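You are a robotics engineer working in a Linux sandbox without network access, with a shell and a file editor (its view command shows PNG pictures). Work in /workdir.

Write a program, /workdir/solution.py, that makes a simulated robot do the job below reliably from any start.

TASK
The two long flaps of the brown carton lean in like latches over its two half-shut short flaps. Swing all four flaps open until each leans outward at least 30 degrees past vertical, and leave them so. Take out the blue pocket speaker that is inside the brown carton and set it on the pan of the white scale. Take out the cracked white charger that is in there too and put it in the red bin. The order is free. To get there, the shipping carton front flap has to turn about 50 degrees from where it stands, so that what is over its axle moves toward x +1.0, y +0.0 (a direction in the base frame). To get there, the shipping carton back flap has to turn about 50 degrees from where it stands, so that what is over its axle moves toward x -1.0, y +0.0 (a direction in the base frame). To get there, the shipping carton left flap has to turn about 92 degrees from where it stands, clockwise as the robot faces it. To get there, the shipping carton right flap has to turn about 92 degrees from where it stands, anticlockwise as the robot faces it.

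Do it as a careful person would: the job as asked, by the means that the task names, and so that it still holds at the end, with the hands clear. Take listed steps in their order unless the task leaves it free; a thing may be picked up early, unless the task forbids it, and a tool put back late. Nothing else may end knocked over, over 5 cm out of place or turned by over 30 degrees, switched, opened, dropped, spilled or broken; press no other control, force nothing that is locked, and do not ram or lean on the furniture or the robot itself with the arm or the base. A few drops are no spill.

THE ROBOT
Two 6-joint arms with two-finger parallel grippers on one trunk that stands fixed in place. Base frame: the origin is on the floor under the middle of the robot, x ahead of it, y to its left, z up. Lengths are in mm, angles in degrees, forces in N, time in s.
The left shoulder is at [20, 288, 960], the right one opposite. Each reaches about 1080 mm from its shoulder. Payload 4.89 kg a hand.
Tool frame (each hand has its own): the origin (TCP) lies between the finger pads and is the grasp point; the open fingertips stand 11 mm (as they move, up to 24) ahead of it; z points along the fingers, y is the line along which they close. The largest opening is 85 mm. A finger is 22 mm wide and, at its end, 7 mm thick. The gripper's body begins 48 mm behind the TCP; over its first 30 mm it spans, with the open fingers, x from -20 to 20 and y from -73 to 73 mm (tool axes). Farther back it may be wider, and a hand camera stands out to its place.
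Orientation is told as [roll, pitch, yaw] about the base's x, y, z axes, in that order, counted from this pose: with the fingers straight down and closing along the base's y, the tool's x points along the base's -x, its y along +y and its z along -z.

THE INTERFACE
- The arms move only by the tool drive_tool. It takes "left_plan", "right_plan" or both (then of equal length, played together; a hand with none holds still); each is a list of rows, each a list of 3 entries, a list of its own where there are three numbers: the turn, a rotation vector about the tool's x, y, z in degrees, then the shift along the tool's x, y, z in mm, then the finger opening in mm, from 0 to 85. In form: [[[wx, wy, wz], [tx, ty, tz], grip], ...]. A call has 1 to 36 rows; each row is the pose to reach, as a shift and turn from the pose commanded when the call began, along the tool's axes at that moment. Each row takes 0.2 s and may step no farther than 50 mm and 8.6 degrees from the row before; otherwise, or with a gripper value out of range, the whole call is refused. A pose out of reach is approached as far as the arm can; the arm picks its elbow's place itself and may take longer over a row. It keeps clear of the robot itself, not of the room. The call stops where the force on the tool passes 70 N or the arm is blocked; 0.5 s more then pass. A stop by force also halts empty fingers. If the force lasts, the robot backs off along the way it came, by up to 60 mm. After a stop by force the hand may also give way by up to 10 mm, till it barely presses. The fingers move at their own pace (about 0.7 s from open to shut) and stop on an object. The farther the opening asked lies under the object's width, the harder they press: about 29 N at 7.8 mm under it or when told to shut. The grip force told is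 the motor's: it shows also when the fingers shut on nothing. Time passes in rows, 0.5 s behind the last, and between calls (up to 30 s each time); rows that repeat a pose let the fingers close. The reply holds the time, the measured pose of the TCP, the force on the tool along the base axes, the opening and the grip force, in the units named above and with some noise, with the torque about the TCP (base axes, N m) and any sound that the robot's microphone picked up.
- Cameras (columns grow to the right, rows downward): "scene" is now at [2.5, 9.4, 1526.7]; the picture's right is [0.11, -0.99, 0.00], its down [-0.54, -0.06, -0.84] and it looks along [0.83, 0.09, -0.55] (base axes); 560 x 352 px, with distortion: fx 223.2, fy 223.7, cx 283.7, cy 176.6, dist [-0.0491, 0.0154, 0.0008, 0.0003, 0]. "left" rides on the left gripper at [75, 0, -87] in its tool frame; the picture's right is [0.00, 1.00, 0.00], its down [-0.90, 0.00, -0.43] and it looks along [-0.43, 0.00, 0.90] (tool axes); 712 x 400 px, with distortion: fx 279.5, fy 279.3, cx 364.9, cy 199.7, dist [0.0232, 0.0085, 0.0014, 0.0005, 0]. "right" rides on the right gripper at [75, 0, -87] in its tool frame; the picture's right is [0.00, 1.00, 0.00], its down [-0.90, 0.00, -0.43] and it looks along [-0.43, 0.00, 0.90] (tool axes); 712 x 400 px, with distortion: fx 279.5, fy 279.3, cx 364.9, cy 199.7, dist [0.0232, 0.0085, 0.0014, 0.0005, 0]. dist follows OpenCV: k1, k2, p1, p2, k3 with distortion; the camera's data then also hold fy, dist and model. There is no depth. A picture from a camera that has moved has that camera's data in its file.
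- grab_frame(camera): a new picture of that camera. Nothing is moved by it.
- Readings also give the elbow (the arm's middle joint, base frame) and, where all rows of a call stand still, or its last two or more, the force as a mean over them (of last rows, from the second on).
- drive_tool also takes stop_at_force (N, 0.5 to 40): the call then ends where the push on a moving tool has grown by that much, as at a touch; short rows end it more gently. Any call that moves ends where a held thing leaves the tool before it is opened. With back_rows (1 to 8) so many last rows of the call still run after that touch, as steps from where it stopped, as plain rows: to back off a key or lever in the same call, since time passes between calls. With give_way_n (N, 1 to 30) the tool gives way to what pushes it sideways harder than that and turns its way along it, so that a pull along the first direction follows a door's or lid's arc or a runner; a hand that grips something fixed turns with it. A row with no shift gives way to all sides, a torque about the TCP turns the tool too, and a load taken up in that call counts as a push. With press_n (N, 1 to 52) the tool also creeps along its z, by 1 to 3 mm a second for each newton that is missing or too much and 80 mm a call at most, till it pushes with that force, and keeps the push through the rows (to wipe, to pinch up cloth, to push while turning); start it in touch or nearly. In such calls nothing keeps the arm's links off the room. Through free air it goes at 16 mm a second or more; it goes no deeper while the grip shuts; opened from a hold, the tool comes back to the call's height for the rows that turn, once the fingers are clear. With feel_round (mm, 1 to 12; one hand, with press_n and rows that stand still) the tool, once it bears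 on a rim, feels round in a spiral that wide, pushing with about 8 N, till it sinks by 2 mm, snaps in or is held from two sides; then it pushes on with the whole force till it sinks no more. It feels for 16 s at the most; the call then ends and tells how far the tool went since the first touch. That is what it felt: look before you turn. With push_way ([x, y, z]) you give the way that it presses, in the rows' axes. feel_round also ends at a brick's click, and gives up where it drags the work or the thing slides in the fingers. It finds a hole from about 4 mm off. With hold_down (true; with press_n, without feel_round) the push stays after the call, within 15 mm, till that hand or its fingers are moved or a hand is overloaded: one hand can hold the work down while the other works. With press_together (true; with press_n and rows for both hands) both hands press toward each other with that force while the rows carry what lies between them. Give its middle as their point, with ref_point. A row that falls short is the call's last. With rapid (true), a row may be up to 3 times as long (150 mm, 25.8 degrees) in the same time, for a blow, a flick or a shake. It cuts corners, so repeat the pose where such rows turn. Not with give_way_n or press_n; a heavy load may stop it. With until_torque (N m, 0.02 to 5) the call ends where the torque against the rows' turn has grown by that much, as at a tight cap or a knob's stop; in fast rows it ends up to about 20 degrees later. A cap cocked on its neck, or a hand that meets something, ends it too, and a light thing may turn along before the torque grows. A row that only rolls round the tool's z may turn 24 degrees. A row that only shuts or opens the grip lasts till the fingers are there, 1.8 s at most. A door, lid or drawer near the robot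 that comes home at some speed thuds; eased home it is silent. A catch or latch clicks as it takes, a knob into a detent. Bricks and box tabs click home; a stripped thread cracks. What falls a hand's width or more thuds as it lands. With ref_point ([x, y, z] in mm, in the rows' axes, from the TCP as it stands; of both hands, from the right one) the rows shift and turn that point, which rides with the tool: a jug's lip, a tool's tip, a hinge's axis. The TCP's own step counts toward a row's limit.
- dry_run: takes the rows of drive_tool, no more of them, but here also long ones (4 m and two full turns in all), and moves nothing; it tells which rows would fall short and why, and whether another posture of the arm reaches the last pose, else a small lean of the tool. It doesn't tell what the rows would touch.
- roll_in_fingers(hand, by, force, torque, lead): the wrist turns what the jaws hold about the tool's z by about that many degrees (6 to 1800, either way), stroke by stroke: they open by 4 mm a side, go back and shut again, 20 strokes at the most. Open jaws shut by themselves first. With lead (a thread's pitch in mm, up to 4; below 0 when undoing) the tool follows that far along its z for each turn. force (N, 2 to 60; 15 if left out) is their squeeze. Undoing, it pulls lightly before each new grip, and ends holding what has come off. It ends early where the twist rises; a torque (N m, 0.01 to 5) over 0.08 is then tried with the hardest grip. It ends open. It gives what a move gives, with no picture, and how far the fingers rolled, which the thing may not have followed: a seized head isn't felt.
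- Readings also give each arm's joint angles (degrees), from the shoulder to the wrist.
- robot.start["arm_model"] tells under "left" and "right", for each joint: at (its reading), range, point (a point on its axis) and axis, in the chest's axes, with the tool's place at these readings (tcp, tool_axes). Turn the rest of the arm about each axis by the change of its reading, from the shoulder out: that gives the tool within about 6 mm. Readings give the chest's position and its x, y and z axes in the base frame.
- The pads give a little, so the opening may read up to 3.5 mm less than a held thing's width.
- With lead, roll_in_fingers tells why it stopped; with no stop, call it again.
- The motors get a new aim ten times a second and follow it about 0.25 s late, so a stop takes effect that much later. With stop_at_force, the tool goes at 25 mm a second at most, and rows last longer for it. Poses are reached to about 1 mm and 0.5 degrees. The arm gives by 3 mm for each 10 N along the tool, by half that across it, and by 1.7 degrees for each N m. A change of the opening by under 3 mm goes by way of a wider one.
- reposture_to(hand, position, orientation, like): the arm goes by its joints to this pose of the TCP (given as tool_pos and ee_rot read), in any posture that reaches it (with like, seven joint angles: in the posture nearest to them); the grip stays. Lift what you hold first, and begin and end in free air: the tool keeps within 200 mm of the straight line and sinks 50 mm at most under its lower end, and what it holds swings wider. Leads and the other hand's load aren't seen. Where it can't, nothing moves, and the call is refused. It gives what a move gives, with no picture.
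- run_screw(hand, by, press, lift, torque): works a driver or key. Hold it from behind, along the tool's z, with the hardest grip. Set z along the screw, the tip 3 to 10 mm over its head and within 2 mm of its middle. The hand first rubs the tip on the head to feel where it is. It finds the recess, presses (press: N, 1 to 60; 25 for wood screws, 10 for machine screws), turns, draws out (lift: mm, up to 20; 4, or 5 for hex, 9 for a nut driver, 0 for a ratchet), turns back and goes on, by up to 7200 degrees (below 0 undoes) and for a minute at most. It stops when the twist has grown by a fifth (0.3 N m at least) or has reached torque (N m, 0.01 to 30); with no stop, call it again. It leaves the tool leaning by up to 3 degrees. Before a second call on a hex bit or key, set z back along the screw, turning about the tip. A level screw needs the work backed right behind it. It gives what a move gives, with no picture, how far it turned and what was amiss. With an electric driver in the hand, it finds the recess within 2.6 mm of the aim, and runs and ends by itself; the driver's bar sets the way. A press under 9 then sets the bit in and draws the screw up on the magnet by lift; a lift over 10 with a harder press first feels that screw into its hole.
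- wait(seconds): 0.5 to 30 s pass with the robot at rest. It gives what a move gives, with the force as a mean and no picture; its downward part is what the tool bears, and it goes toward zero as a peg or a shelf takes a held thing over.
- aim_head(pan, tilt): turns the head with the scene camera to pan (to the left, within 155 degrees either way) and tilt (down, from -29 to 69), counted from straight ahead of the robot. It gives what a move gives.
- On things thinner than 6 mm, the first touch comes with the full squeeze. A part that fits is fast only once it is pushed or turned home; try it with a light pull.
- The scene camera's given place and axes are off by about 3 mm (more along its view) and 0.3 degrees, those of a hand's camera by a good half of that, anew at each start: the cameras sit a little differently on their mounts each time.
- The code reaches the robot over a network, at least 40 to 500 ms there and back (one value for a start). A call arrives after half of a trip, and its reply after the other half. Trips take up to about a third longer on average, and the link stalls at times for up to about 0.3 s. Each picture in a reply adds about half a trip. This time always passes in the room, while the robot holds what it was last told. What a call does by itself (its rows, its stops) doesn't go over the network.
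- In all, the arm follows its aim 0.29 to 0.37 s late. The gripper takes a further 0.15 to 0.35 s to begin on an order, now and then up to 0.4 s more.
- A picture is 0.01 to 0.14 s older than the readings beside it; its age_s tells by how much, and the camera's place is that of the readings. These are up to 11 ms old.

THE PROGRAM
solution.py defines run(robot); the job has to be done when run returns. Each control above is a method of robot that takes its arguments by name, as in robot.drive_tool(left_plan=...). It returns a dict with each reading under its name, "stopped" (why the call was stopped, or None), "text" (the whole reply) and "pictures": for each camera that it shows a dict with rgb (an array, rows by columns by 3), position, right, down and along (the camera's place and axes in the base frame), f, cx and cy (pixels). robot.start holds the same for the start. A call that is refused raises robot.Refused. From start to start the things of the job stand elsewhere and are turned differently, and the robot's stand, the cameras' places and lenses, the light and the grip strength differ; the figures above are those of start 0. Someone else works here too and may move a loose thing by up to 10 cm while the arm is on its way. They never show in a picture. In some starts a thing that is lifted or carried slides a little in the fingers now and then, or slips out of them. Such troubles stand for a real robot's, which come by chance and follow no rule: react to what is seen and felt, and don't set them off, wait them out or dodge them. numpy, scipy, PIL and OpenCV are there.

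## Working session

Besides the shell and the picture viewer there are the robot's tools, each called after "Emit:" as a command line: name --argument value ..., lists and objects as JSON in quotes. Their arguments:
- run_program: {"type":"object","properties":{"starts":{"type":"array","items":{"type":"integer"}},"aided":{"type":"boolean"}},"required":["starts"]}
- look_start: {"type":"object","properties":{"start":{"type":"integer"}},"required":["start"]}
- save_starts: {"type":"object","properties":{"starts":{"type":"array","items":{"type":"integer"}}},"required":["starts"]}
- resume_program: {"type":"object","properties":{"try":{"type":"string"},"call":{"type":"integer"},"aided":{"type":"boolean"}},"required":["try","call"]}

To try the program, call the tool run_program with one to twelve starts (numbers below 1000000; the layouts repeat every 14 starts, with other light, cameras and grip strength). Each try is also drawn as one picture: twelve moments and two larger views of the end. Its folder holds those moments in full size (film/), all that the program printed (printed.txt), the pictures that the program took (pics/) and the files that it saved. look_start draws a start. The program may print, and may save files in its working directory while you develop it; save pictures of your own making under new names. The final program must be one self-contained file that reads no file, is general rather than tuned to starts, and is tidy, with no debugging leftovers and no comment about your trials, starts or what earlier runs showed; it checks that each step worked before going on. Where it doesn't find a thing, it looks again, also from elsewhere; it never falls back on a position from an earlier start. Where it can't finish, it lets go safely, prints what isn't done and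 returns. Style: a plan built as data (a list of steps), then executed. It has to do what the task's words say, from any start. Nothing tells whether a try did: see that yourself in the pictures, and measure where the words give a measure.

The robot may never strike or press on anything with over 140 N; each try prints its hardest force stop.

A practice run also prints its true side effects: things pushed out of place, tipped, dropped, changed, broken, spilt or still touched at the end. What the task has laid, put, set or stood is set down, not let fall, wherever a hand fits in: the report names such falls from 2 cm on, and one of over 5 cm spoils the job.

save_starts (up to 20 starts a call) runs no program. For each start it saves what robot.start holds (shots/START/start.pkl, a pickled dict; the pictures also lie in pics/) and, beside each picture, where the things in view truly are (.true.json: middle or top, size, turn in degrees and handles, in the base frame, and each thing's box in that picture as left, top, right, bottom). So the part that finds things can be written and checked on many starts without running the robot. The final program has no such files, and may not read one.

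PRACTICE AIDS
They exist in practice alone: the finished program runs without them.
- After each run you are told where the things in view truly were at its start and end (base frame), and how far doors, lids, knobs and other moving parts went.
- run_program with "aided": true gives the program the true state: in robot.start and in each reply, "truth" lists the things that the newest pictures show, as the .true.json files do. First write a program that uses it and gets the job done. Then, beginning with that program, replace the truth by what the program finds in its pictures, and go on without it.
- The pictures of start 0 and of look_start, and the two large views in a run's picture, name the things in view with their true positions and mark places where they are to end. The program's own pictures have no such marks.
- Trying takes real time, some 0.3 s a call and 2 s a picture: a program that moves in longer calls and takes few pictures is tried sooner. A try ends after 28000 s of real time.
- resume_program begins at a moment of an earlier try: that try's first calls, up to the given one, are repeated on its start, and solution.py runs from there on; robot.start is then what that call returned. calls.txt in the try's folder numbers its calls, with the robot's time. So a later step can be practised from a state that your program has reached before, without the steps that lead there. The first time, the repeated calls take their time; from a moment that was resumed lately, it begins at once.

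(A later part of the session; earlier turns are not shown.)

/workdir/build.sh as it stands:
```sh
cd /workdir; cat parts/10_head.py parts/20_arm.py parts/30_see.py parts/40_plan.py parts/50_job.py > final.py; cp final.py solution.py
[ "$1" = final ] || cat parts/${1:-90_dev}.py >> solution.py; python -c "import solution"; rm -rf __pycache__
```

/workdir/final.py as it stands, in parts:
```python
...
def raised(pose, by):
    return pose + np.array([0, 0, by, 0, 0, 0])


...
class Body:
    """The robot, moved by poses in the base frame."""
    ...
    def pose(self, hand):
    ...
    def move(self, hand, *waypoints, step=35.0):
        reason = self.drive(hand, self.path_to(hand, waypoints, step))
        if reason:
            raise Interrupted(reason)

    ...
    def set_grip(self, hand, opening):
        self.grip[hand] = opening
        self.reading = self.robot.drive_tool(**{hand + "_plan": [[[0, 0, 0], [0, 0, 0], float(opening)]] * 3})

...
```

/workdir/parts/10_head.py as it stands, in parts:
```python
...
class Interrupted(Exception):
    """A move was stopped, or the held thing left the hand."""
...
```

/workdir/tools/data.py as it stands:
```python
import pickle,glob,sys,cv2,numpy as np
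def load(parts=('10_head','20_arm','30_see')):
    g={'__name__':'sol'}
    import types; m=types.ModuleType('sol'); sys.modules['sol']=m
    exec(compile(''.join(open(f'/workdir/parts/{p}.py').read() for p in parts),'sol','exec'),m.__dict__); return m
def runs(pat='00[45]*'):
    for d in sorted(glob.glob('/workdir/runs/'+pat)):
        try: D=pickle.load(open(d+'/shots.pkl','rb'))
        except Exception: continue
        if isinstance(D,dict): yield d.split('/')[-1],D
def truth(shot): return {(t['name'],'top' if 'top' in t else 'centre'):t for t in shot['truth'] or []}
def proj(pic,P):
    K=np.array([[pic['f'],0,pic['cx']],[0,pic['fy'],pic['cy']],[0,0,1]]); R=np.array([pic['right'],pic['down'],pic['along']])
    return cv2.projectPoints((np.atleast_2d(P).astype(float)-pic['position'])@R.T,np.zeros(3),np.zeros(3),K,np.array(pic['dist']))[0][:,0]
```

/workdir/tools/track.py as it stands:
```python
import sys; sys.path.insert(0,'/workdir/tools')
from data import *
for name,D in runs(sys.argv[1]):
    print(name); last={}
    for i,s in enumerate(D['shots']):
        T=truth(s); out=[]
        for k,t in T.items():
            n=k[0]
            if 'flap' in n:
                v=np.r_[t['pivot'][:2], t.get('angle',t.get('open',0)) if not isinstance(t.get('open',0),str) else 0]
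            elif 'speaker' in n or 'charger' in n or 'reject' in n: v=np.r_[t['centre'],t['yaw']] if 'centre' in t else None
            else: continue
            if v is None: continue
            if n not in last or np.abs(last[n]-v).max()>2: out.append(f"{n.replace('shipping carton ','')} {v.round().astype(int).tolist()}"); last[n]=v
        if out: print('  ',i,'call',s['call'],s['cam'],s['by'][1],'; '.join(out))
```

Emit:
run_program --starts '[4,6,7,9]' --aided true

```text
start 4: the program ran to its end; ended at 401 s after 119 calls; force stops 0; side effects: none; picture: runs/007_start4/film.png
truly, at the start (base frame, mm): shipping carton front flap middle [960.0, 243.0, 1091.0], turned to -3.1 degrees (shut -90.0, open 60.0); shipping carton back flap middle [740.0, 243.0, 1091.0], turned to -3.1 degrees (shut -90.0, open 60.0); shipping carton left flap middle [850.0, 130.0, 1070.0], turned to -45.3 degrees (shut -90.0, open 60.0); shipping carton right flap middle [850.0, 356.0, 1070.0], turned to -45.3 degrees (shut -90.0, open 60.0); parcel scale pan top [864.0, -107.0, 878.0], turned -90.0 degrees
truly, at the end (base frame, mm): shipping carton front flap middle [1011.0, 243.0, 1064.0], turned to 59.3 degrees (shut -90.0, open 60.0); shipping carton back flap middle [691.0, 243.0, 1068.0], turned to 54.7 degrees (shut -90.0, open 60.0); shipping carton left flap middle [850.0, 42.0, 1060.0], turned to 58.4 degrees (shut -90.0, open 60.0); shipping carton right flap middle [850.0, 443.0, 1062.0], turned to 56.7 degrees (shut -90.0, open 60.0); pocket speaker middle [865.0, -108.0, 901.0], turned 90.0 degrees; cracked wall charger middle [782.0, -377.0, 877.0], turned -168.0 degrees; reject bin top [784.0, -398.0, 864.0], turned 102.0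 degrees
truly, parts that move: shipping carton front flap turns from -90 (shut) to 60 (open) degrees: -3.1 at the start, -3.1 to 59.3 on the way, 59.3 at the end; shipping carton back flap turns from -90 (shut) to 60 (open) degrees: -3.1 at the start, -3.1 to 54.7 on the way, 54.7 at the end; shipping carton left flap turns from -90 (shut) to 60 (open) degrees: -45.3 at the start, -45.7 to 58.4 on the way, 58.4 at the end; shipping carton right flap turns from -90 (shut) to 60 (open) degrees: -45.3 at the start, -45.5 to 56.7 on the way, 56.7 at the end; parcel scale tare button slides from 0 (shut) to 2 (open) mm: -0 at the start, -0 to -0 on the way, -0 at the end; rechargeable fan vanes turns from 0 (shut) to 180 (open) degrees: 0 at the start, 0 to 0 on the way, 0 at the end; gum remover bottle trigger turns from 0 (shut) to 20 (open) degrees: -0 at the start, -0 to -0 on the way, -0 at the end
() None s=0.52
== has_arrived (speaker scale) True 
  112 380.3 move/travel/point_at right [785.6, -386.8, 1193.3] [-0.2, -0.2, -0.1] F [1.1, -0.3, -0.1] g 85.3  
  shot 34 call 113 right
== find_by_outline (speaker) None s=0.22
== find_by_marks () B(786 -388 864 yaw -79 h26) s=0.91
== has_arrived (charger bin) True 
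  114 386.8 move/travel/park right [429.5, -420.8, 1302.0] [0.1, 0.2, -0.1] F [-0.1, 0.4, -0.6] g 85.3  
  115 390.5 move/travel/point_at left [657.4, 240.5, 1329.6] [0.1, 0.0, 0.0] F [0.4, 0.9, -0.3] g 85.4  
  shot 35 call 116 left
  shot 36 call 117 scene
== find_carton () B(856 242 860 yaw 0 h170) s=0.44
== find_carton () B(854 237 860 yaw 0 h170) s=0.66
== flap_angle (left) 59.00 
== flap_angle (front) 59.00 
== flap_angle (back) 57.00 
== flap_angle (right) 55.00 
  118 399.1 move/travel/park left [430.3, 421.3, 1303.4] [0.1, 0.0, 0.0] F [0.1, 0.0, -0.1] g 85.4  
  119 401.3 move/travel/park right [429.8, -420.9, 1299.9] [0.1, 0.2, -0.1] F [0.4, 0.0, -0.8] g 85.3  
cpu 57.3

start 6: the program ran to its end; ended at 380 s after 116 calls; force stops 0; side effects: none; picture: runs/007_start6/film.png
truly, at the start (base frame, mm): shipping carton front flap middle [860.0, 216.0, 1091.0], turned to -3.1 degrees (shut -90.0, open 60.0); shipping carton back flap middle [640.0, 216.0, 1091.0], turned to -3.1 degrees (shut -90.0, open 60.0); shipping carton left flap middle [750.0, 103.0, 1070.0], turned to -45.3 degrees (shut -90.0, open 60.0); shipping carton right flap middle [750.0, 329.0, 1070.0], turned to -45.3 degrees (shut -90.0, open 60.0); pocket speaker middle [750.0, 156.0, 889.0], turned 0.0 degrees; parcel scale pan top [764.0, -134.0, 878.0], turned -90.0 degrees; reject bin top [671.0, -388.0, 864.0], turned 74.0 degrees
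truly, at the end (base frame, mm): shipping carton front flap middle [910.0, 216.0, 1065.0], turned to 58.1 degrees (shut -90.0, open 60.0); shipping carton back flap middle [590.0, 216.0, 1065.0], turned to 57.7 degrees (shut -90.0, open 60.0); shipping carton left flap middle [750.0, 15.0, 1060.0], turned to 58.1 degrees (shut -90.0, open 60.0); shipping carton right flap middle [750.0, 417.0, 1061.0], turned to 57.3 degrees (shut -90.0, open 60.0); pocket speaker middle [739.0, -122.0, 901.0], turned -180.0 degrees; cracked wall charger middle [662.0, -411.0, 877.0], turned -16.0 degrees; reject bin top [671.0, -388.0, 864.0], turned 74.0 degrees; lid middle [756.0, 576.0, 1070.0], turned 0.0 degrees
truly, parts that move: shipping carton front flap turns from -90 (shut) to 60 (open) degrees: -3.1 at the start, -3.1 to 58.1 on the way, 58.1 at the end; shipping carton back flap turns from -90 (shut) to 60 (open) degrees: -3.1 at the start, -3.1 to 57.7 on the way, 57.7 at the end; shipping carton left flap turns from -90 (shut) to 60 (open) degrees: -45.3 at the start, -45.7 to 58.1 on the way, 58.1 at the end; shipping carton right flap turns from -90 (shut) to 60 (open) degrees: -45.3 at the start, -45.5 to 57.3 on the way, 57.3 at the end; parcel scale tare button slides from 0 (shut) to 2 (open) mm: -0 at the start, -0 to -0 on the way, -0 at the end; rechargeable fan vanes turns from 0 (shut) to 180 (open) degrees: 0 at the start, 0 to 0 on the way, 0 at the end; rechargeable fan speed dial turns from 0 (shut) to 120 (open) degrees: 0 at the start, 0 to 0 on the way, 0 at the end
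one s=0.54
== has_arrived (speaker scale) True 
  109 360.5 move/travel/point_at right [667.8, -403.0, 1194.0] [-0.1, 0.0, 0.3] F [-0.2, -0.8, -0.4] g 84.9  
  shot 34 call 110 right
== find_by_outline (speaker) None s=0.16
== find_by_marks () B(664 -402 864 yaw 73 h26) s=0.90
== has_arrived (charger bin) True 
  111 367.1 move/travel/park right [431.5, -419.5, 1302.3] [0.1, 0.1, -0.2] F [-0.5, -0.6, -0.1] g 84.9  
  112 370.3 move/travel/point_at left [548.7, 212.3, 1329.4] [0.2, 0.0, -0.1] F [0.2, -0.2, -0.8] g 85.1  
  shot 35 call 113 left
  shot 36 call 114 scene
== find_carton () B(748 214 860 yaw 0 h170) s=0.37
== find_carton () B(764 219 860 yaw 0 h170) s=0.67
== flap_angle (left) 57.00 
== flap_angle (front) 59.00 
== flap_angle (right) 53.00 
== flap_angle (back) 57.00 
  115 378.3 move/travel/park left [430.8, 417.6, 1301.3] [0.0, 0.0, -0.1] F [-0.4, 0.7, -0.3] g 85.1  
  116 380.4 move/travel/park right [428.6, -419.9, 1299.0] [0.0, -0.4, 0.3] F [-0.1, 0.0, -1.0] g 84.9  
cpu 58.7

start 7: the program ran to its end; ended at 352 s after 102 calls; force stops 0; side effects: none; picture: runs/007_start7/film.png
truly, at the start (base frame, mm): shipping carton front flap middle [910.0, 340.0, 1091.0], turned to -3.1 degrees (shut -90.0, open 60.0); shipping carton back flap middle [690.0, 340.0, 1091.0], turned to -3.1 degrees (shut -90.0, open 60.0); shipping carton left flap middle [800.0, 227.0, 1070.0], turned to -45.3 degrees (shut -90.0, open 60.0); shipping carton right flap middle [800.0, 453.0, 1070.0], turned to -45.3 degrees (shut -90.0, open 60.0); parcel scale pan top [814.0, -10.0, 878.0], turned -90.0 degrees; reject bin top [745.0, -267.0, 864.0], turned -138.0 degrees
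truly, at the end (base frame, mm): shipping carton front flap middle [960.0, 340.0, 1065.0], turned to 57.6 degrees (shut -90.0, open 60.0); shipping carton back flap middle [639.0, 340.0, 1065.0], turned to 58.2 degrees (shut -90.0, open 60.0); shipping carton left flap middle [800.0, 140.0, 1061.0], turned to 57.1 degrees (shut -90.0, open 60.0); shipping carton right flap middle [800.0, 540.0, 1062.0], turned to 56.7 degrees (shut -90.0, open 60.0); pocket speaker middle [811.0, -15.0, 901.0], turned 90.0 degrees; cracked wall charger middle [728.0, -283.0, 877.0], turned -48.0 degrees; reject bin top [745.0, -267.0, 864.0], turned -138.0 degrees
truly, parts that move: shipping carton front flap turns from -90 (shut) to 60 (open) degrees: -3.1 at the start, -3.1 to 57.6 on the way, 57.6 at the end; shipping carton back flap turns from -90 (shut) to 60 (open) degrees: -3.1 at the start, -3.1 to 58.2 on the way, 58.2 at the end; shipping carton left flap turns from -90 (shut) to 60 (open) degrees: -45.3 at the start, -45.7 to 57.1 on the way, 57.1 at the end; shipping carton right flap turns from -90 (shut) to 60 (open) degrees: -45.3 at the start, -45.5 to 56.7 on the way, 56.7 at the end; parcel scale tare button slides from 0 (shut) to 2 (open) mm: -0 at the start, -0 to -0 on the way, -0 at the end; rechargeable fan vanes turns from 0 (shut) to 180 (open) degrees: 0 at the start, 0 to 0 on the way, 0 at the end; rechargeable fan speed dial turns from 0 (shut) to 120 (open) degrees: 0 at the start, 0 to 0 on the way, 0 at the end; gum remover bottle trigger turns from 0 (shut) to 20 (open) degrees: -0 at the start, -0 to -0 on the way, -0 at the end
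y_marks () None s=0.49
== has_arrived (speaker scale) True 
  95 331.2 move/travel/point_at right [733.0, -282.6, 1196.3] [-0.1, 0.0, 0.1] F [-0.1, 0.2, 0.6] g 85.2  
  shot 29 call 96 right
== find_by_outline (speaker) None s=0.17
== find_by_marks () B(731 -282 864 yaw 41 h26) s=0.89
== has_arrived (charger bin) True 
  97 338.4 move/travel/park right [428.1, -421.7, 1299.5] [-0.1, 0.0, 0.1] F [-1.1, 0.0, 0.0] g 85.2  
  98 341.5 move/travel/point_at left [597.0, 335.8, 1331.3] [0.2, 0.0, 0.0] F [-0.4, 0.2, 0.8] g 85.2  
  shot 30 call 99 left
  shot 31 call 100 scene
== find_carton () B(798 338 860 yaw 0 h170) s=0.41
== find_carton () B(800 342 860 yaw 1 h170) s=0.65
== flap_angle (front) 57.00 
== flap_angle (back) 59.00 
== flap_angle (right) 53.00 
== flap_angle (left) 55.00 
  101 349.4 move/travel/park left [429.5, 420.2, 1299.6] [0.0, 0.0, -0.1] F [0.9, -0.3, 0.4] g 85.2  
  102 351.5 move/travel/park right [430.3, -420.3, 1299.7] [-0.1, 0.0, 0.1] F [-0.1, 0.5, -0.6] g 85.2  
cpu 50.7

start 9: the program ran to its end; ended at 548 s after 159 calls; force stops 0; side effects: none; picture: runs/007_start9/film.png
truly, at the start (base frame, mm): shipping carton front flap middle [942.0, 250.0, 1091.0], turned to -3.1 degrees (shut -90.0, open 60.0); shipping carton back flap middle [722.0, 250.0, 1091.0], turned to -3.1 degrees (shut -90.0, open 60.0); shipping carton left flap middle [832.0, 137.0, 1070.0], turned to -45.3 degrees (shut -90.0, open 60.0); shipping carton right flap middle [832.0, 363.0, 1070.0], turned to -45.3 degrees (shut -90.0, open 60.0); parcel scale pan top [846.0, -100.0, 878.0], turned -90.0 degrees
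truly, at the end (base frame, mm): shipping carton front flap middle [993.0, 250.0, 1065.0], turned to 58.1 degrees (shut -90.0, open 60.0); shipping carton back flap middle [671.0, 250.0, 1064.0], turned to 58.5 degrees (shut -90.0, open 60.0); shipping carton left flap middle [832.0, 50.0, 1061.0], turned to 57.3 degrees (shut -90.0, open 60.0); shipping carton right flap middle [832.0, 450.0, 1062.0], turned to 56.2 degrees (shut -90.0, open 60.0); pocket speaker middle [851.0, -102.0, 901.0], turned 90.0 degrees; cracked wall charger middle [654.0, -380.0, 877.0], turned -97.0 degrees; reject bin top [672.0, -384.0, 864.0], turned -6.0 degrees
truly, parts that move: shipping carton front flap turns from -90 (shut) to 60 (open) degrees: -3.1 at the start, -3.1 to 58.1 on the way, 58.1 at the end; shipping carton back flap turns from -90 (shut) to 60 (open) degrees: -3.1 at the start, -3.1 to 58.5 on the way, 58.5 at the end; shipping carton left flap turns from -90 (shut) to 60 (open) degrees: -45.3 at the start, -45.7 to 57.3 on the way, 57.3 at the end; shipping carton right flap turns from -90 (shut) to 60 (open) degrees: -45.3 at the start, -45.5 to 56.2 on the way, 56.2 at the end; parcel scale tare button slides from 0 (shut) to 2 (open) mm: -0 at the start, -0 to -0 on the way, -0 at the end; rechargeable fan vanes turns from 0 (shut) to 180 (open) degrees: 0 at the start, 0 to 0 on the way, 0 at the end; rechargeable fan speed dial turns from 0 (shut) to 120 (open) degrees: 0 at the start, 0 to 0 on the way, 0 at the end
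marks () None s=0.49
== has_arrived (speaker scale) True 
  152 527.8 move/travel/point_at right [668.8, -386.5, 1194.7] [-0.1, 0.2, 0.3] F [-0.3, 0.1, 0.6] g 85.2  
  shot 49 call 153 right
== find_by_outline (speaker) None s=0.10
== find_by_marks () B(664 -382 864 yaw -8 h26) s=0.89
== has_arrived (charger bin) True 
  154 533.7 move/travel/park right [430.8, -421.2, 1303.4] [0.2, 0.0, -0.2] F [0.5, 0.5, 0.0] g 85.2  
  155 537.3 move/travel/point_at left [630.8, 247.0, 1329.8] [0.0, 0.1, 0.0] F [-0.1, 0.3, 0.1] g 85.2  
  shot 50 call 156 left
  shot 51 call 157 scene
== find_carton () B(830 248 860 yaw 0 h170) s=0.36
== find_carton () B(845 256 860 yaw 0 h170) s=0.63
== flap_angle (back) 57.00 
== flap_angle (left) 59.00 
== flap_angle (front) 59.00 
== flap_angle (right) 51.00 
  158 545.6 move/travel/park left [430.7, 419.3, 1300.2] [0.0, 0.1, 0.0] F [0.8, 0.2, 0.3] g 85.2  
  159 547.8 move/travel/park right [428.6, -419.9, 1298.2] [-0.2, -0.2, 0.2] F [-0.5, 0.2, 0.0] g 85.2  
cpu 86.8
```

```bash
cd /workdir && python3 tools/track.py '007*' | cut -c1-150 | sed 's/cracked wall //;s/pocket //' | grep -v 'survey\|reject'; for s in 9 7; do echo START $s; grep '^>>\|stopped in\|Not done\|False\|lower' runs/007_start$s/printed.txt | grep -v 'has_arrived\|push_flap' | cut -c1-165; done
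```

```text
007_start4
   4 call 21 left look speaker [850, 183, 889, 0]; charger [850, 294, 879, 0]
   13 call 48 left still_in_place charger [739, -76, 1058, -45]
   15 call 56 right look charger [778, -76, 891, -45]
   18 call 65 right still_in_place charger [779, -378, 1048, -168]
   20 call 72 right look charger [782, -377, 877, -168]
   26 call 87 left still_in_place speaker [728, -90, 1067, 45]
   28 call 95 right look speaker [780, -91, 901, 45]
   31 call 104 right still_in_place speaker [829, -107, 1068, 90]
   33 call 111 right look speaker [865, -108, 901, 90]
007_start6
   4 call 21 left look charger [750, 267, 879, 0]
   13 call 47 left still_in_place charger [672, -129, 1064, 45]
   15 call 55 right look charger [711, -127, 891, 45]
   18 call 64 right still_in_place charger [662, -411, 1045, -16]
   20 call 71 right look charger [662, -411, 877, -16]
   31 call 100 left still_in_place speaker [694, -122, 1073, -180]
   33 call 108 right look speaker [739, -122, 901, -180]
007_start7
   4 call 21 left look speaker [800, 280, 889, 0]; charger [800, 391, 879, 0]
   13 call 47 left still_in_place charger [766, -9, 1060, 30]
   15 call 55 right look charger [804, -10, 891, 30]
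   18 call 64 right still_in_place charger [728, -285, 1047, -48]
   20 call 71 right look charger [728, -283, 877, -48]
   26 call 86 left still_in_place speaker [770, -14, 1069, 90]
   28 call 94 right look speaker [811, -15, 901, 90]
007_start9
   2 call 10 left look speaker [832, 190, 889, 0]
   4 call 21 left look charger [832, 301, 879, 0]
   13 call 49 left look charger [828, 300, 879, -4]
   18 call 61 left still_in_place charger [727, -73, 1062, 0]
   20 call 69 right look charger [762, -73, 891, 0]
   23 call 78 right still_in_place charger [653, -381, 1048, -97]
   25 call 85 right look charger [654, -380, 877, -97]
   31 call 101 left look speaker [829, 189, 889, 2]
   36 call 114 left look speaker [826, 190, 889, 4]
   41 call 127 left still_in_place speaker [718, -65, 1070, 165]
   43 call 135 right look speaker [765, -61, 901, 165]
   46 call 144 right still_in_place speaker [852, -102, 1074, 90]
   48 call 151 right look speaker [851, -102, 901, 90]
START 9
>> pick_up (charger H(left -5 0) R([832, 309, 899, 0, 5, 89]) True)
  46 165.9 move/pick_up/bring left [830.6, 310.0, 1104.6] [0.0, -4.6, 89.1] F [0.1, 1.6, -2.0] g 0.0 stopped in row 11 (left hand): the held thing left the tool; the
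>> recover ()
>> pick_up (charger H(left -5 0) R([829, 308, 899, 0, 5, 86]) True)
>> set_down (bin charger H(left -5 0) True)
  63 229.2 feel/lower/set_down left [761.6, -66.8, 937.7] [0.0, -5.2, 90.2] F [0.1, -0.2, -0.2] g 46.0  
  64 232.8 feel/lower/set_down left [762.5, -64.5, 908.7] [0.2, -4.8, 90.2] F [-0.2, -0.3, 0.2] g 46.0 stopped in row 14 (left hand): the force on the tool changed b
== lower (left) True 
>> pick_up (charger H(right -5 0) R([763, -66, 911, 0, 5, 89] slant) False)
>> set_down (bin charger H(right -5 0) False)
  80 289.6 feel/lower/set_down right [659.8, -379.4, 923.0] [0.4, -5.1, -6.8] F [0.0, 0.4, -1.0] g 45.7  
  81 293.2 feel/lower/set_down right [660.7, -381.0, 895.2] [0.1, -5.0, -7.1] F [-0.3, 0.5, 0.7] g 45.7 stopped in row 14 (right hand): the force on the tool changed
== lower (right) True 
>> pick_up (speaker H(left -10 0) R([831, 191, 904, 0, -10, -90]) True)
  98 344.8 move/pick_up/bring left [830.3, 190.9, 1037.7] [0.0, -9.8, -89.8] F [0.4, -0.3, -1.7] g 0.0 stopped in row 8 (left hand): the held thing left the tool; th
>> recover ()
>> pick_up (speaker H(left -5 0) R([827, 190, 905, 0, -5, -88]) True)
  111 386.9 move/pick_up/bring left [827.1, 188.7, 1077.9] [-0.2, -4.9, -88.0] F [1.7, 0.4, -0.9] g 0.0 stopped in row 10 (left hand): the held thing left the tool; 
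>> recover ()
>> pick_up (speaker H(left -10 0) R([823, 190, 904, 1, -10, -86]) True)
>> set_down (scale speaker H(left -10 0) True)
  129 449.7 feel/lower/set_down left [761.7, -62.7, 939.6] [0.1, -9.7, 75.3] F [0.4, 0.6, -1.5] g 68.2  
  130 453.2 feel/lower/set_down left [763.9, -63.8, 916.9] [-0.1, -10.1, 75.0] F [-0.2, 0.4, -1.3] g 68.2 stopped in row 13 (left hand): the force on the tool change
== lower (left) True 
>> pick_up (speaker H(right -15 0) R([765, -63, 916, 4, 14, 75]) False)
>> set_down (scale speaker H(right -15 0) False)
  146 508.4 feel/lower/set_down right [845.7, -100.8, 942.1] [0.0, -15.1, -0.2] F [-1.0, -0.5, -1.6] g 68.1  
  147 512.1 feel/lower/set_down right [847.9, -101.9, 914.8] [0.0, -15.0, -0.2] F [0.0, 0.9, -0.9] g 68.1 stopped in row 14 (right hand): the force on the tool chang
== lower (right) True 
START 7
>> pick_up (charger H(left -5 0) R([798, 400, 899, 0, 5, 89]) True)
>> set_down (bin charger H(left -5 0) True)
  49 176.6 feel/lower/set_down left [799.8, -0.7, 935.6] [-0.1, -5.0, 119.5] F [0.4, -0.6, -1.0] g 46.0  
  50 179.8 feel/lower/set_down left [799.8, -1.7, 911.7] [-0.1, -5.0, 119.5] F [0.4, 0.9, 0.6] g 46.0 stopped in row 12 (left hand): the force on the tool changed by
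== lower (left) True 
>> pick_up (charger H(right -5 0) R([797, -7, 911, -2, 4, 119]) False)
>> set_down (bin charger H(right -5 0) False)
  66 236.3 feel/lower/set_down right [731.9, -279.4, 921.7] [0.0, -5.0, 41.1] F [0.1, 1.0, -0.2] g 46.2  
  67 239.6 feel/lower/set_down right [732.7, -279.8, 896.2] [0.0, -5.0, 41.6] F [0.7, -0.7, 1.1] g 46.2 stopped in row 12 (right hand): the force on the tool changed
== lower (right) True 
>> pick_up (speaker H(left 0 0) R([798, 280, 905, 0, 0, -90]) False)
>> set_down (scale speaker H(left 0 0) False)
  88 305.0 feel/lower/set_down left [811.0, -16.2, 940.8] [0.1, -0.2, 0.1] F [-0.4, -0.2, -2.4] g 67.8  
  89 308.4 feel/lower/set_down left [811.5, -15.2, 917.1] [-0.2, -0.2, -0.5] F [0.4, -0.7, -1.7] g 67.8 stopped in row 13 (left hand): the force on the tool changed 
== lower (left) True 
```

```bash
cd /workdir && cat parts/90_dev.py > parts/91_drop.py && cat >> parts/91_drop.py <<'E'

# ---- test harness: lose the thing on the way
_left={'charger':3,'speaker':2}; _rng=[None]
_travel=Body.travel
def _dropping(self,hand,pose,step=35.0):
    if _rng[0] is None: _rng[0]=np.random.default_rng(int(abs(self.robot.start['left_tool_pos'][0])*10)+SEED)
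    name={46.0:'charger',26.0:'charger',52.0:'charger',68.0:'speaker'}.get(self.held[hand])
    if name and _left[name]>0 and np.linalg.norm(pose[:2]-self.pose(hand)[:2])>120 and not (name=='charger' and _left[name]==1 and hand=='left'):
        _left[name]-=1
        a=self.pose(hand); b=raised(pose,self.TRAVEL_Z-pose[2]); u=_rng[0].uniform(.3,.9)
        self.move(hand,a+u*(b-a),step=step)
        held,self.held[hand]=self.held[hand],None
        self.set_grip(hand,85.0); self.set_grip(hand,0.0)
        T=self.robot.grab_frame(camera='scene').get('truth') or []
        print('>> TEST DROP',name,self.pose(hand).round().tolist(),[(t['centre'],t['yaw'],t['tilt']) for t in T if name in t['name']])
        raise Interrupted('test')
    return _travel(self,hand,pose,step)
Body.travel=_dropping
SEED=0
E
sh build.sh 91_drop
```

```text
(no output)
```

Emit:
run_program --starts '[1,5,10]' --aided true

```text
start 1: the program ran to its end; ended at 1105 s after 340 calls; force stops 0; side effects: speaker tipped; shipper was pushed out of place; picture: runs/008_start1/film.png
truly, at the start (base frame, mm): shipping carton front flap middle [910.0, 299.0, 1091.0], turned to -3.1 degrees (shut -90.0, open 60.0); shipping carton back flap middle [690.0, 299.0, 1091.0], turned to -3.1 degrees (shut -90.0, open 60.0); shipping carton left flap middle [800.0, 186.0, 1070.0], turned to -45.3 degrees (shut -90.0, open 60.0); shipping carton right flap middle [800.0, 412.0, 1070.0], turned to -45.3 degrees (shut -90.0, open 60.0); pocket speaker middle [800.0, 239.0, 889.0], turned 0.0 degrees; parcel scale pan top [814.0, -51.0, 878.0], turned -90.0 degrees
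truly, at the end (base frame, mm): shipping carton front flap middle [910.0, 272.0, 1063.0], turned to 60.0 degrees (shut -90.0, open 60.0); shipping carton back flap middle [599.0, 182.0, 1063.0], turned to 60.0 degrees (shut -90.0, open 60.0); shipping carton left flap middle [810.0, 33.0, 1059.0], turned to 60.0 degrees (shut -90.0, open 60.0); shipping carton right flap middle [699.0, 421.0, 1059.0], turned to 60.0 degrees (shut -90.0, open 60.0); pocket speaker middle [831.0, -175.0, 905.0], turned -90.0 degrees; cracked wall charger middle [772.0, -74.0, 901.0], turned -86.0 degrees; reject bin top [692.0, -374.0, 864.0], turned 34.0 degrees
truly, parts that move: shipping carton front flap turns from -90 (shut) to 60 (open) degrees: -3.1 at the start, -3.1 to 60 on the way, 60 at the end; shipping carton back flap turns from -90 (shut) to 60 (open) degrees: -3.1 at the start, -3.1 to 60 on the way, 60 at the end; shipping carton left flap turns from -90 (shut) to 60 (open) degrees: -45.3 at the start, -45.7 to 60 on the way, 60 at the end; shipping carton right flap turns from -90 (shut) to 60 (open) degrees: -45.3 at the start, -45.5 to 60 on the way, 60 at the end; parcel scale tare button slides from 0 (shut) to 2 (open) mm: -0 at the start, -0 to -0 on the way, -0 at the end; rechargeable fan vanes turns from 0 (shut) to 180 (open) degrees: 0 at the start, 0 to 0 on the way, 0 at the end; rechargeable fan speed dial turns from 0 (shut) to 120 (open) degrees: 0 at the start, 0 to 0 on the way, 0 at the end
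marks () None s=0.50
== find_by_outline (charger) None s=0.23
  334 1089.4 move/travel/point_at left [797.8, 302.3, 1189.8] [-0.2, 0.1, -0.1] F [0.1, 0.3, 0.0] g 85.3  
  shot 126 call 335 left
== find_by_outline (speaker) None s=0.09
== find_by_marks () None s=0.49
== find_by_outline (charger) None s=0.25
Not done: leave the charger in the bin (the charger is nowhere to be seen).
>> give_up ()
>> recover ()
  336 1095.3 move/travel/point_at left [596.8, 303.3, 1330.4] [-0.2, 0.1, -0.1] F [-0.2, 0.3, 0.7] g 85.3  
  shot 127 call 337 left
  shot 128 call 338 scene
== find_carton () B(755 230 860 yaw 16 h170) s=0.39
== find_carton () B(756 225 860 yaw 15 h170) s=0.68
== flap_angle (right) 57.00 
== flap_angle (back) 59.00 
== flap_angle (left) 55.00 
== flap_angle (front) 59.00 
  339 1102.6 move/travel/park left [429.2, 419.6, 1298.8] [0.1, -0.3, 0.4] F [0.7, -0.5, 0.0] g 85.3  
  340 1104.6 move/travel/park right [430.6, -420.3, 1300.7] [-0.3, 0.0, -0.2] F [1.2, -0.4, -0.3] g 85.3  
cpu 250.1

start 5: the program ran to its end; ended at 364 s after 124 calls; force stops 0; side effects: speaker tipped; charger cracked was dropped, not set down; cracked wall charger was let fall 27 cm into its place; picture: runs/008_start5/film.png
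truly, at the start (base frame, mm): shipping carton front flap middle [860.0, 297.0, 1091.0], turned to -3.1 degrees (shut -90.0, open 60.0); shipping carton back flap middle [640.0, 297.0, 1091.0], turned to -3.1 degrees (shut -90.0, open 60.0); shipping carton left flap middle [750.0, 184.0, 1070.0], turned to -45.3 degrees (shut -90.0, open 60.0); shipping carton right flap middle [750.0, 410.0, 1070.0], turned to -45.3 degrees (shut -90.0, open 60.0); parcel scale pan top [764.0, -53.0, 878.0], turned -90.0 degrees
truly, at the end (base frame, mm): shipping carton front flap middle [911.0, 296.0, 1064.0], turned to 58.7 degrees (shut -90.0, open 60.0); shipping carton back flap middle [590.0, 297.0, 1065.0], turned to 58.2 degrees (shut -90.0, open 60.0); shipping carton left flap middle [750.0, 95.0, 1059.0], turned to 59.8 degrees (shut -90.0, open 60.0); shipping carton right flap middle [750.0, 499.0, 1059.0], turned to 60.0 degrees (shut -90.0, open 60.0); pocket speaker middle [766.0, -56.0, 901.0], turned -91.0 degrees; cracked wall charger middle [655.0, -423.0, 877.0], turned -49.0 degrees; reject bin top [667.0, -369.0, 864.0], turned 164.0 degrees
truly, parts that move: shipping carton front flap turns from -90 (shut) to 60 (open) degrees: -3.1 at the start, -3.1 to 58.7 on the way, 58.7 at the end; shipping carton back flap turns from -90 (shut) to 60 (open) degrees: -3.1 at the start, -3.1 to 58.2 on the way, 58.2 at the end; shipping carton left flap turns from -90 (shut) to 60 (open) degrees: -45.3 at the start, -45.8 to 59.9 on the way, 59.8 at the end; shipping carton right flap turns from -90 (shut) to 60 (open) degrees: -45.3 at the start, -45.5 to 60 on the way, 60 at the end; parcel scale tare button slides from 0 (shut) to 2 (open) mm: -0 at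 the start, -0 to -0 on the way, -0 at the end; rechargeable fan vanes turns from 0 (shut) to 180 (open) degrees: 0 at the start, 0 to 0 on the way, 0 at the end; rechargeable fan speed dial turns from 0 (shut) to 120 (open) degrees: 0 at the start, 0 to 0 on the way, 0 at the end; gum remover bottle trigger turns from 0 (shut) to 20 (open) degrees: -0 at the start, -0 to -0 on the way, -0 at the end
() None s=0.54
== has_arrived (speaker scale) True 
  117 344.9 move/travel/point_at right [658.8, -416.7, 1194.0] [0.2, 0.0, -0.2] F [-1.4, 0.1, 0.7] g 85.4  
  shot 36 call 118 right
== find_by_outline (speaker) None s=0.20
== find_by_marks () B(660 -417 864 yaw 41 h26) s=0.88
== has_arrived (charger bin) True 
  119 350.9 move/travel/park right [431.9, -421.7, 1300.1] [-0.2, 0.2, -0.2] F [-0.8, 0.5, 0.7] g 85.4  
  120 354.7 move/travel/point_at left [546.4, 298.4, 1327.4] [-0.2, 0.1, 0.0] F [-0.3, -0.1, 0.2] g 85.1  
  shot 37 call 121 left
  shot 38 call 122 scene
== find_carton () B(748 298 860 yaw 0 h170) s=0.43
== find_carton () B(748 294 860 yaw 0 h170) s=0.64
== flap_angle (right) 57.00 
== flap_angle (left) 57.00 
== flap_angle (front) 59.00 
== flap_angle (back) 57.00 
  123 361.6 move/travel/park left [435.8, 420.7, 1301.1] [0.2, 0.0, 0.0] F [-0.1, -0.3, 0.3] g 85.1  
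  124 363.5 move/travel/park right [429.4, -420.2, 1300.4] [0.2, -0.2, 0.2] F [0.3, -0.4, -0.4] g 85.4  
cpu 57.1

start 10: the program ran to its end; ended at 829 s after 223 calls; force stops 0; side effects: speaker tipped; speaker on the floor; speaker was dropped, not set down; charger cracked was dropped, not set down; cracked wall charger was let fall 24 cm into its place; picture: runs/008_start10/film.png
truly, at the start (base frame, mm): shipping carton front flap middle [889.0, 250.0, 1091.0], turned to -3.1 degrees (shut -90.0, open 60.0); shipping carton back flap middle [669.0, 250.0, 1091.0], turned to -3.1 degrees (shut -90.0, open 60.0); shipping carton left flap middle [779.0, 137.0, 1070.0], turned to -45.3 degrees (shut -90.0, open 60.0); shipping carton right flap middle [779.0, 363.0, 1070.0], turned to -45.3 degrees (shut -90.0, open 60.0); pocket speaker middle [779.0, 190.0, 889.0], turned 0.0 degrees; parcel scale pan top [793.0, -100.0, 878.0], turned -90.0 degrees
truly, at the end (base frame, mm): shipping carton front flap middle [933.0, 271.0, 1064.0], turned to 58.9 degrees (shut -90.0, open 60.0); shipping carton back flap middle [611.0, 283.0, 1063.0], turned to 60.0 degrees (shut -90.0, open 60.0); shipping carton left flap middle [765.0, 75.0, 1059.0], turned to 60.0 degrees (shut -90.0, open 60.0); shipping carton right flap middle [780.0, 478.0, 1059.0], turned to 59.9 degrees (shut -90.0, open 60.0); pocket speaker middle [563.0, -260.0, 34.0], turned 99.0 degrees; parcel scale pan top [793.0, -100.0, 878.0], turned -90.0 degrees; cracked wall charger middle [760.0, 149.0, 901.0], turned -9.0 degrees
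truly, parts that move: shipping carton front flap turns from -90 (shut) to 60 (open) degrees: -3.1 at the start, -3.1 to 58.9 on the way, 58.9 at the end; shipping carton back flap turns from -90 (shut) to 60 (open) degrees: -3.1 at the start, -3.1 to 60 on the way, 60 at the end; shipping carton left flap turns from -90 (shut) to 60 (open) degrees: -45.3 at the start, -45.7 to 60 on the way, 60 at the end; shipping carton right flap turns from -90 (shut) to 60 (open) degrees: -45.3 at the start, -45.5 to 60 on the way, 59.9 at the end; parcel scale tare button slides from 0 (shut) to 2 (open) mm: -0 at the start, -0 to -0 on the way, -0 at the end; rechargeable fan vanes turns from 0 (shut) to 180 (open) degrees: 0 at the start, 0 to 0 on the way, 0 at the end; rechargeable fan speed dial turns from 0 (shut) to 120 (open) degrees: 0 at the start, 0 to 0 on the way, 0 at the end; gum remover bottle trigger turns from 0 (shut) to 20 (open) degrees: -0 at the start, -0 to -0 on the way, -0 at the end
the tool changed by as much as was asked; the commanded pose now lies on the row's line, as far along as the tool got 
  217 809.5 drag/bring/carry_out left [770.7, 230.4, 900.7] [0.0, -19.9, -90.1] F [0.2, -0.5, -0.2] g 0.1  
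  218 813.0 move/drag/bring left [771.4, 231.0, 1185.2] [0.0, -19.8, -90.1] F [0.5, 0.3, 0.0] g 0.1  
Not done: leave the charger in the bin (it did not work out).
>> give_up ()
>> recover ()
  219 819.6 move/travel/point_at left [567.6, 291.2, 1330.0] [-0.2, -0.1, 0.0] F [0.5, -0.6, 1.1] g 85.2  
  shot 80 call 220 left
  shot 81 call 221 scene
== find_carton () B(768 279 860 yaw -3 h170) s=0.36
== find_carton () B(771 276 860 yaw -3 h170) s=0.66
== flap_angle (right) 55.00 
== flap_angle (back) 57.00 
== flap_angle (left) 61.00 
== flap_angle (front) 59.00 
  222 826.7 move/travel/park left [429.2, 419.6, 1299.8] [0.0, 0.1, 0.4] F [-0.2, 0.8, 0.1] g 85.2  
  223 828.7 move/travel/park right [429.6, -419.7, 1300.4] [0.2, 0.2, -0.1] F [1.0, -0.4, -0.2] g 85.1  
cpu 206.1
```

```bash
cd /workdir; for s in 1 10 5; do echo START $s; grep '^>>\|stopped in\|Not done\|False\|lower (\|== find_by.* B(' runs/008_start$s/printed.txt | grep -v 'has_arrived\|push_flap\|feel/lower\|recover\|give_up' | sed 's/stopped in row.*hand): /STOP /; s/the force on the tool changed.*/force/' | cut -c1-150 | uniq | head -52; done
```

```text
START 1
== find_by_outline (speaker) B(801 238 866 yaw -90 h46) s=0.65
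== find_by_marks () B(801 359 866 yaw 90 h26) s=0.87
>> pick_up (charger H(left -5 0) R([801, 358, 899, 0, 5, 90]) True)
== find_by_marks () B(801 360 866 yaw 89 h26) s=0.89
== find_by_marks () B(800 360 866 yaw 89 h26) s=0.83
>> set_down (bin charger H(left -5 0) True)
>> TEST DROP charger [755.0, 111.0, 1185.0, -2.0, 5.0, 109.0] [([726.0, 267.0, 889.0], -127.0, 90)]
== find_by_outline (speaker) B(802 238 866 yaw -90 h46) s=0.63
== find_by_outline (charger) B(736 266 866 yaw -13 h46) s=0.66
== find_by_outline (speaker) B(803 240 866 yaw -92 h46) s=0.67
== find_by_outline (charger) B(738 265 866 yaw -21 h46) s=0.46
>> pick_up (charger H(left -10 0) R([740, 264, 911, -9, 4, 159]) True)
== find_by_outline (charger) B(723 268 866 yaw -8 h46) s=0.69
== lies_as_planned (charger left) False 
== find_by_outline (speaker) B(802 238 866 yaw -92 h46) s=0.65
== find_by_outline (charger) B(737 264 866 yaw -15 h46) s=0.47
== find_by_outline (speaker) B(802 240 866 yaw -96 h46) s=0.59
== find_by_outline (charger) B(739 267 866 yaw -6 h46) s=0.50
>> pick_up (charger H(left 25 0) R([744, 269, 910, -26, -9, -6]) True)
== find_by_outline (charger) B(736 266 866 yaw -13 h46) s=0.80
== find_by_outline (charger) B(736 266 866 yaw -13 h46) s=0.79
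>> set_down (bin charger H(left 25 0) True)
>> TEST DROP charger [700.0, 160.0, 1185.0, -16.0, 4.0, -38.0] [([758.0, 336.0, 889.0], -143.0, 90)]
== find_by_outline (speaker) B(801 238 866 yaw -90 h46) s=0.67
== find_by_outline (speaker) B(799 239 866 yaw -90 h46) s=0.67
== find_by_outline (charger) B(766 337 866 yaw 17 h46) s=0.58
== find_by_outline (speaker) B(801 239 866 yaw -90 h46) s=0.63
== find_by_outline (charger) B(768 336 866 yaw 9 h46) s=0.54
>> pick_up (charger H(left 15 0) R([771, 338, 911, -13, -14, 9]) True)
== find_by_outline (charger) B(767 338 866 yaw 8 h46) s=0.77
== find_by_outline (charger) B(767 338 866 yaw 9 h46) s=0.72
>> set_down (bin charger H(left 15 0) True)
== lower (left) True 
== find_by_outline (charger) B(779 -60 878 yaw 64 h52) s=0.37
== find_by_outline (charger) B(920 -469 860 yaw 22 h46) s=0.42
== find_by_outline (speaker) B(802 238 866 yaw -90 h46) s=0.68
== find_by_outline (charger) B(628 58 860 yaw 84 h26) s=0.52
== find_by_outline (speaker) B(801 239 866 yaw -90 h46) s=0.68
== find_by_outline (speaker) B(801 238 866 yaw -90 h46) s=0.64
== find_by_outline (speaker) B(802 240 866 yaw -90 h46) s=0.68
Not done: put the charger in the bin (the charger is nowhere to be seen).
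== find_by_outline (speaker) B(801 237 866 yaw -90 h46) s=0.65
>> pick_up (speaker H(left 0 0) R([801, 237, 905, 0, 0, -90]) False)
== find_by_outline (speaker) B(802 239 866 yaw -90 h46) s=0.71
== find_by_outline (speaker) B(802 240 866 yaw -90 h46) s=0.68
  152 548.9 move/pick_up/bring left [799.7, 236.8, 1082.1] [0.4, -0.2, -89.8] F [-0.2, 0.4, 0.2] g 0.0 STOP the held thing left the tool; the commande
== find_by_outline (speaker) B(807 230 866 yaw -88 h46) s=0.65
>> pick_up (speaker H(left 0 0) R([807, 230, 905, 0, 0, -88]) False)
== find_by_outline (speaker) B(808 232 866 yaw -88 h46) s=0.71
== find_by_outline (speaker) B(808 232 866 yaw -88 h46) s=0.67
>> set_down (scale speaker H(left 0 0) False)
>> TEST DROP speaker [756.0, 78.0, 1184.0, 0.0, -0.0, -40.0] [([805.0, 395.0, 889.0], -98.0, 180)]
START 10
== find_by_outline (speaker) B(776 190 866 yaw -90 h46) s=0.71
== find_by_marks () B(778 309 866 yaw 89 h26) s=0.88
>> pick_up (charger H(left -5 0) R([778, 308, 899, 0, 5, 89]) True)
== find_by_marks () B(778 311 866 yaw 89 h26) s=0.89
== find_by_marks () B(779 310 866 yaw 89 h26) s=0.83
>> set_down (bin charger H(left -5 0) True)
>> TEST DROP charger [756.0, 120.0, 1183.0, -1.0, 4.0, 111.0] [([775.0, 120.0, 901.0], -4.0, 90)]
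== find_by_outline (speaker) B(777 188 866 yaw -90 h46) s=0.69
== find_by_outline (charger) B(774 115 866 yaw 2 h52) s=0.49
== find_by_outline (speaker) B(777 192 866 yaw -90 h46) s=0.71
== find_by_outline (charger) B(772 120 866 yaw -8 h52) s=0.44
>> drag (charger left)
Not done: put the charger in the bin (there is no room to take the charger).
== find_by_outline (speaker) B(777 189 866 yaw -90 h46) s=0.67
>> pick_up (speaker H(left 0 0) R([777, 189, 905, 0, 0, -90]) False)
== find_by_outline (speaker) B(776 190 866 yaw -90 h46) s=0.73
== find_by_outline (speaker) B(776 190 866 yaw -90 h46) s=0.44
>> set_down (scale speaker H(left 0 0) False)
>> TEST DROP speaker [674.0, -55.0, 1186.0, 0.0, -0.0, 69.0] [([563.0, -260.0, 34.0], 99.0, 90)]
Not done: set the speaker on the scale (the speaker is nowhere to be seen).
== find_by_outline (charger) B(772 120 866 yaw -6 h52) s=0.57
== find_by_outline (charger) B(775 120 866 yaw 0 h52) s=0.25
>> drag (charger left)
== find_by_outline (charger) B(772 120 866 yaw -6 h52) s=0.81
  120 427.3 feel/drag/bring left [775.7, 125.8, 952.8] [0.1, -19.9, -90.1] F [0.3, 1.0, 1.4] g 0.0 STOP force
== find_by_outline (charger) B(773 120 866 yaw -4 h52) s=0.58
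== find_by_outline (charger) B(774 120 866 yaw -4 h52) s=0.35
>> drag (charger left)
== find_by_outline (charger) B(773 118 866 yaw 0 h52) s=0.81
  134 485.5 feel/drag/bring left [774.7, 130.5, 950.9] [-0.2, -29.9, -90.0] F [0.2, 0.0, 0.6] g 0.0 STOP force
== find_by_outline (charger) B(769 137 866 yaw -4 h52) s=0.54
== find_by_outline (charger) B(771 136 866 yaw -9 h52) s=0.39
>> drag (charger left)
== find_by_outline (charger) B(768 135 866 yaw -8 h52) s=0.83
  148 542.2 feel/drag/bring left [770.4, 145.2, 952.0] [0.1, -30.3, -90.0] F [0.4, 0.5, 1.3] g 0.0 STOP force
== find_by_outline (charger) B(759 147 866 yaw -6 h52) s=0.41
== find_by_outline (charger) B(760 148 866 yaw -9 h52) s=0.38
>> drag (charger left)
== find_by_outline (charger) B(762 146 866 yaw -6 h52) s=0.66
  162 596.1 feel/drag/bring left [759.9, 157.6, 956.5] [-26.3, 14.6, 26.8] F [1.1, -0.2, 0.3] g 0.0 STOP force
== find_by_outline (charger) B(759 147 866 yaw -9 h52) s=0.44
== find_by_outline (charger) B(760 148 866 yaw -9 h52) s=0.37
>> drag (charger left)
== find_by_outline (charger) B(759 148 866 yaw -9 h52) s=0.81
  175 644.1 feel/drag/bring left [761.1, 154.3, 953.2] [0.1, -20.1, -89.8] F [-0.1, -1.0, 2.0] g 0.0 STOP force
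== find_by_outline (charger) B(760 147 866 yaw -9 h52) s=0.45
== find_by_outline (charger) B(761 148 866 yaw -9 h52) s=0.39
>> drag (charger left)
== find_by_outline (charger) B(759 149 866 yaw -9 h52) s=0.58
  189 697.5 feel/drag/bring left [761.1, 157.6, 955.3] [-26.5, 14.5, 26.7] F [-0.7, 0.1, -0.5] g 0.0 STOP force
== find_by_outline (charger) B(758 150 866 yaw -11 h52) s=0.45
== find_by_outline (charger) B(759 150 866 yaw -9 h52) s=0.38
START 5
== find_by_outline (speaker) B(751 238 866 yaw -90 h46) s=0.66
== find_by_marks () B(752 358 866 yaw 89 h26) s=0.90
>> pick_up (charger H(left -5 0) R([752, 357, 899, 0, 5, 89]) True)
== find_by_marks () B(749 354 866 yaw 89 h26) s=0.88
== find_by_marks () B(749 356 866 yaw 89 h26) s=0.84
>> set_down (bin charger H(left -5 0) True)
>> TEST DROP charger [707.0, 28.0, 1185.0, -3.0, 4.0, 124.0] [([783.0, -114.0, 891.0], 61.0, 0)]
== find_by_marks () B(774 -110 878 yaw 150 h26) s=0.90
>> pick_up (charger H(right -5 0) R([773, -109, 911, 4, -2, -30]) False)
== find_by_marks () B(774 -109 878 yaw 150 h26) s=0.89
== find_by_marks () B(774 -109 878 yaw 150 h26) s=0.85
>> set_down (bin charger H(right -5 0) False)
>> TEST DROP charger [714.0, -229.0, 1183.0, 5.0, -2.0, -23.0] [([871.0, -206.0, 873.0], 111.0, 180)]
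== find_by_outline (charger) B(878 -203 860 yaw 21 h26) s=0.67
== find_by_outline (charger) B(880 -205 860 yaw 21 h26) s=0.71
>> pick_up (charger H(right -5 0) R([879, -206, 893, 5, 2, 21]) False)
== find_by_outline (charger) B(878 -204 860 yaw 22 h26) s=0.65
== find_by_outline (charger) B(879 -204 860 yaw 19 h26) s=0.54
>> set_down (bin charger H(right -5 0) False)
>> TEST DROP charger [742.0, -284.0, 1184.0, 5.0, 0.0, 2.0] [([655.0, -423.0, 877.0], -49.0, 0)]
== find_by_marks () B(660 -418 864 yaw 40 h26) s=0.91
== find_by_outline (speaker) B(752 237 866 yaw -90 h46) s=0.68
>> pick_up (speaker H(left 5 0) R([752, 236, 905, 0, 5, -90]) False)
== find_by_outline (speaker) B(752 237 866 yaw -90 h46) s=0.70
== find_by_outline (speaker) B(752 234 866 yaw -90 h46) s=0.56
>> set_down (scale speaker H(left 5 0) False)
>> TEST DROP speaker [704.0, 30.0, 1185.0, -4.0, 2.0, -26.0] [([654.0, -48.0, 901.0], -61.0, 180)]
== find_by_outline (speaker) B(652 -50 878 yaw 28 h46) s=0.59
>> pick_up (speaker H(right 0 0) R([652, -50, 917, 0, 0, 28]) False)
== find_by_outline (speaker) B(653 -50 878 yaw 28 h46) s=0.64
== find_by_outline (speaker) B(653 -49 878 yaw 28 h46) s=0.59
>> set_down (scale speaker H(right 0 0) False)
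== lower (right) True 
== find_by_outline (speaker) B(764 -56 878 yaw 0 h46) s=0.62
== find_by_marks () B(660 -417 864 yaw 41 h26) s=0.88
```

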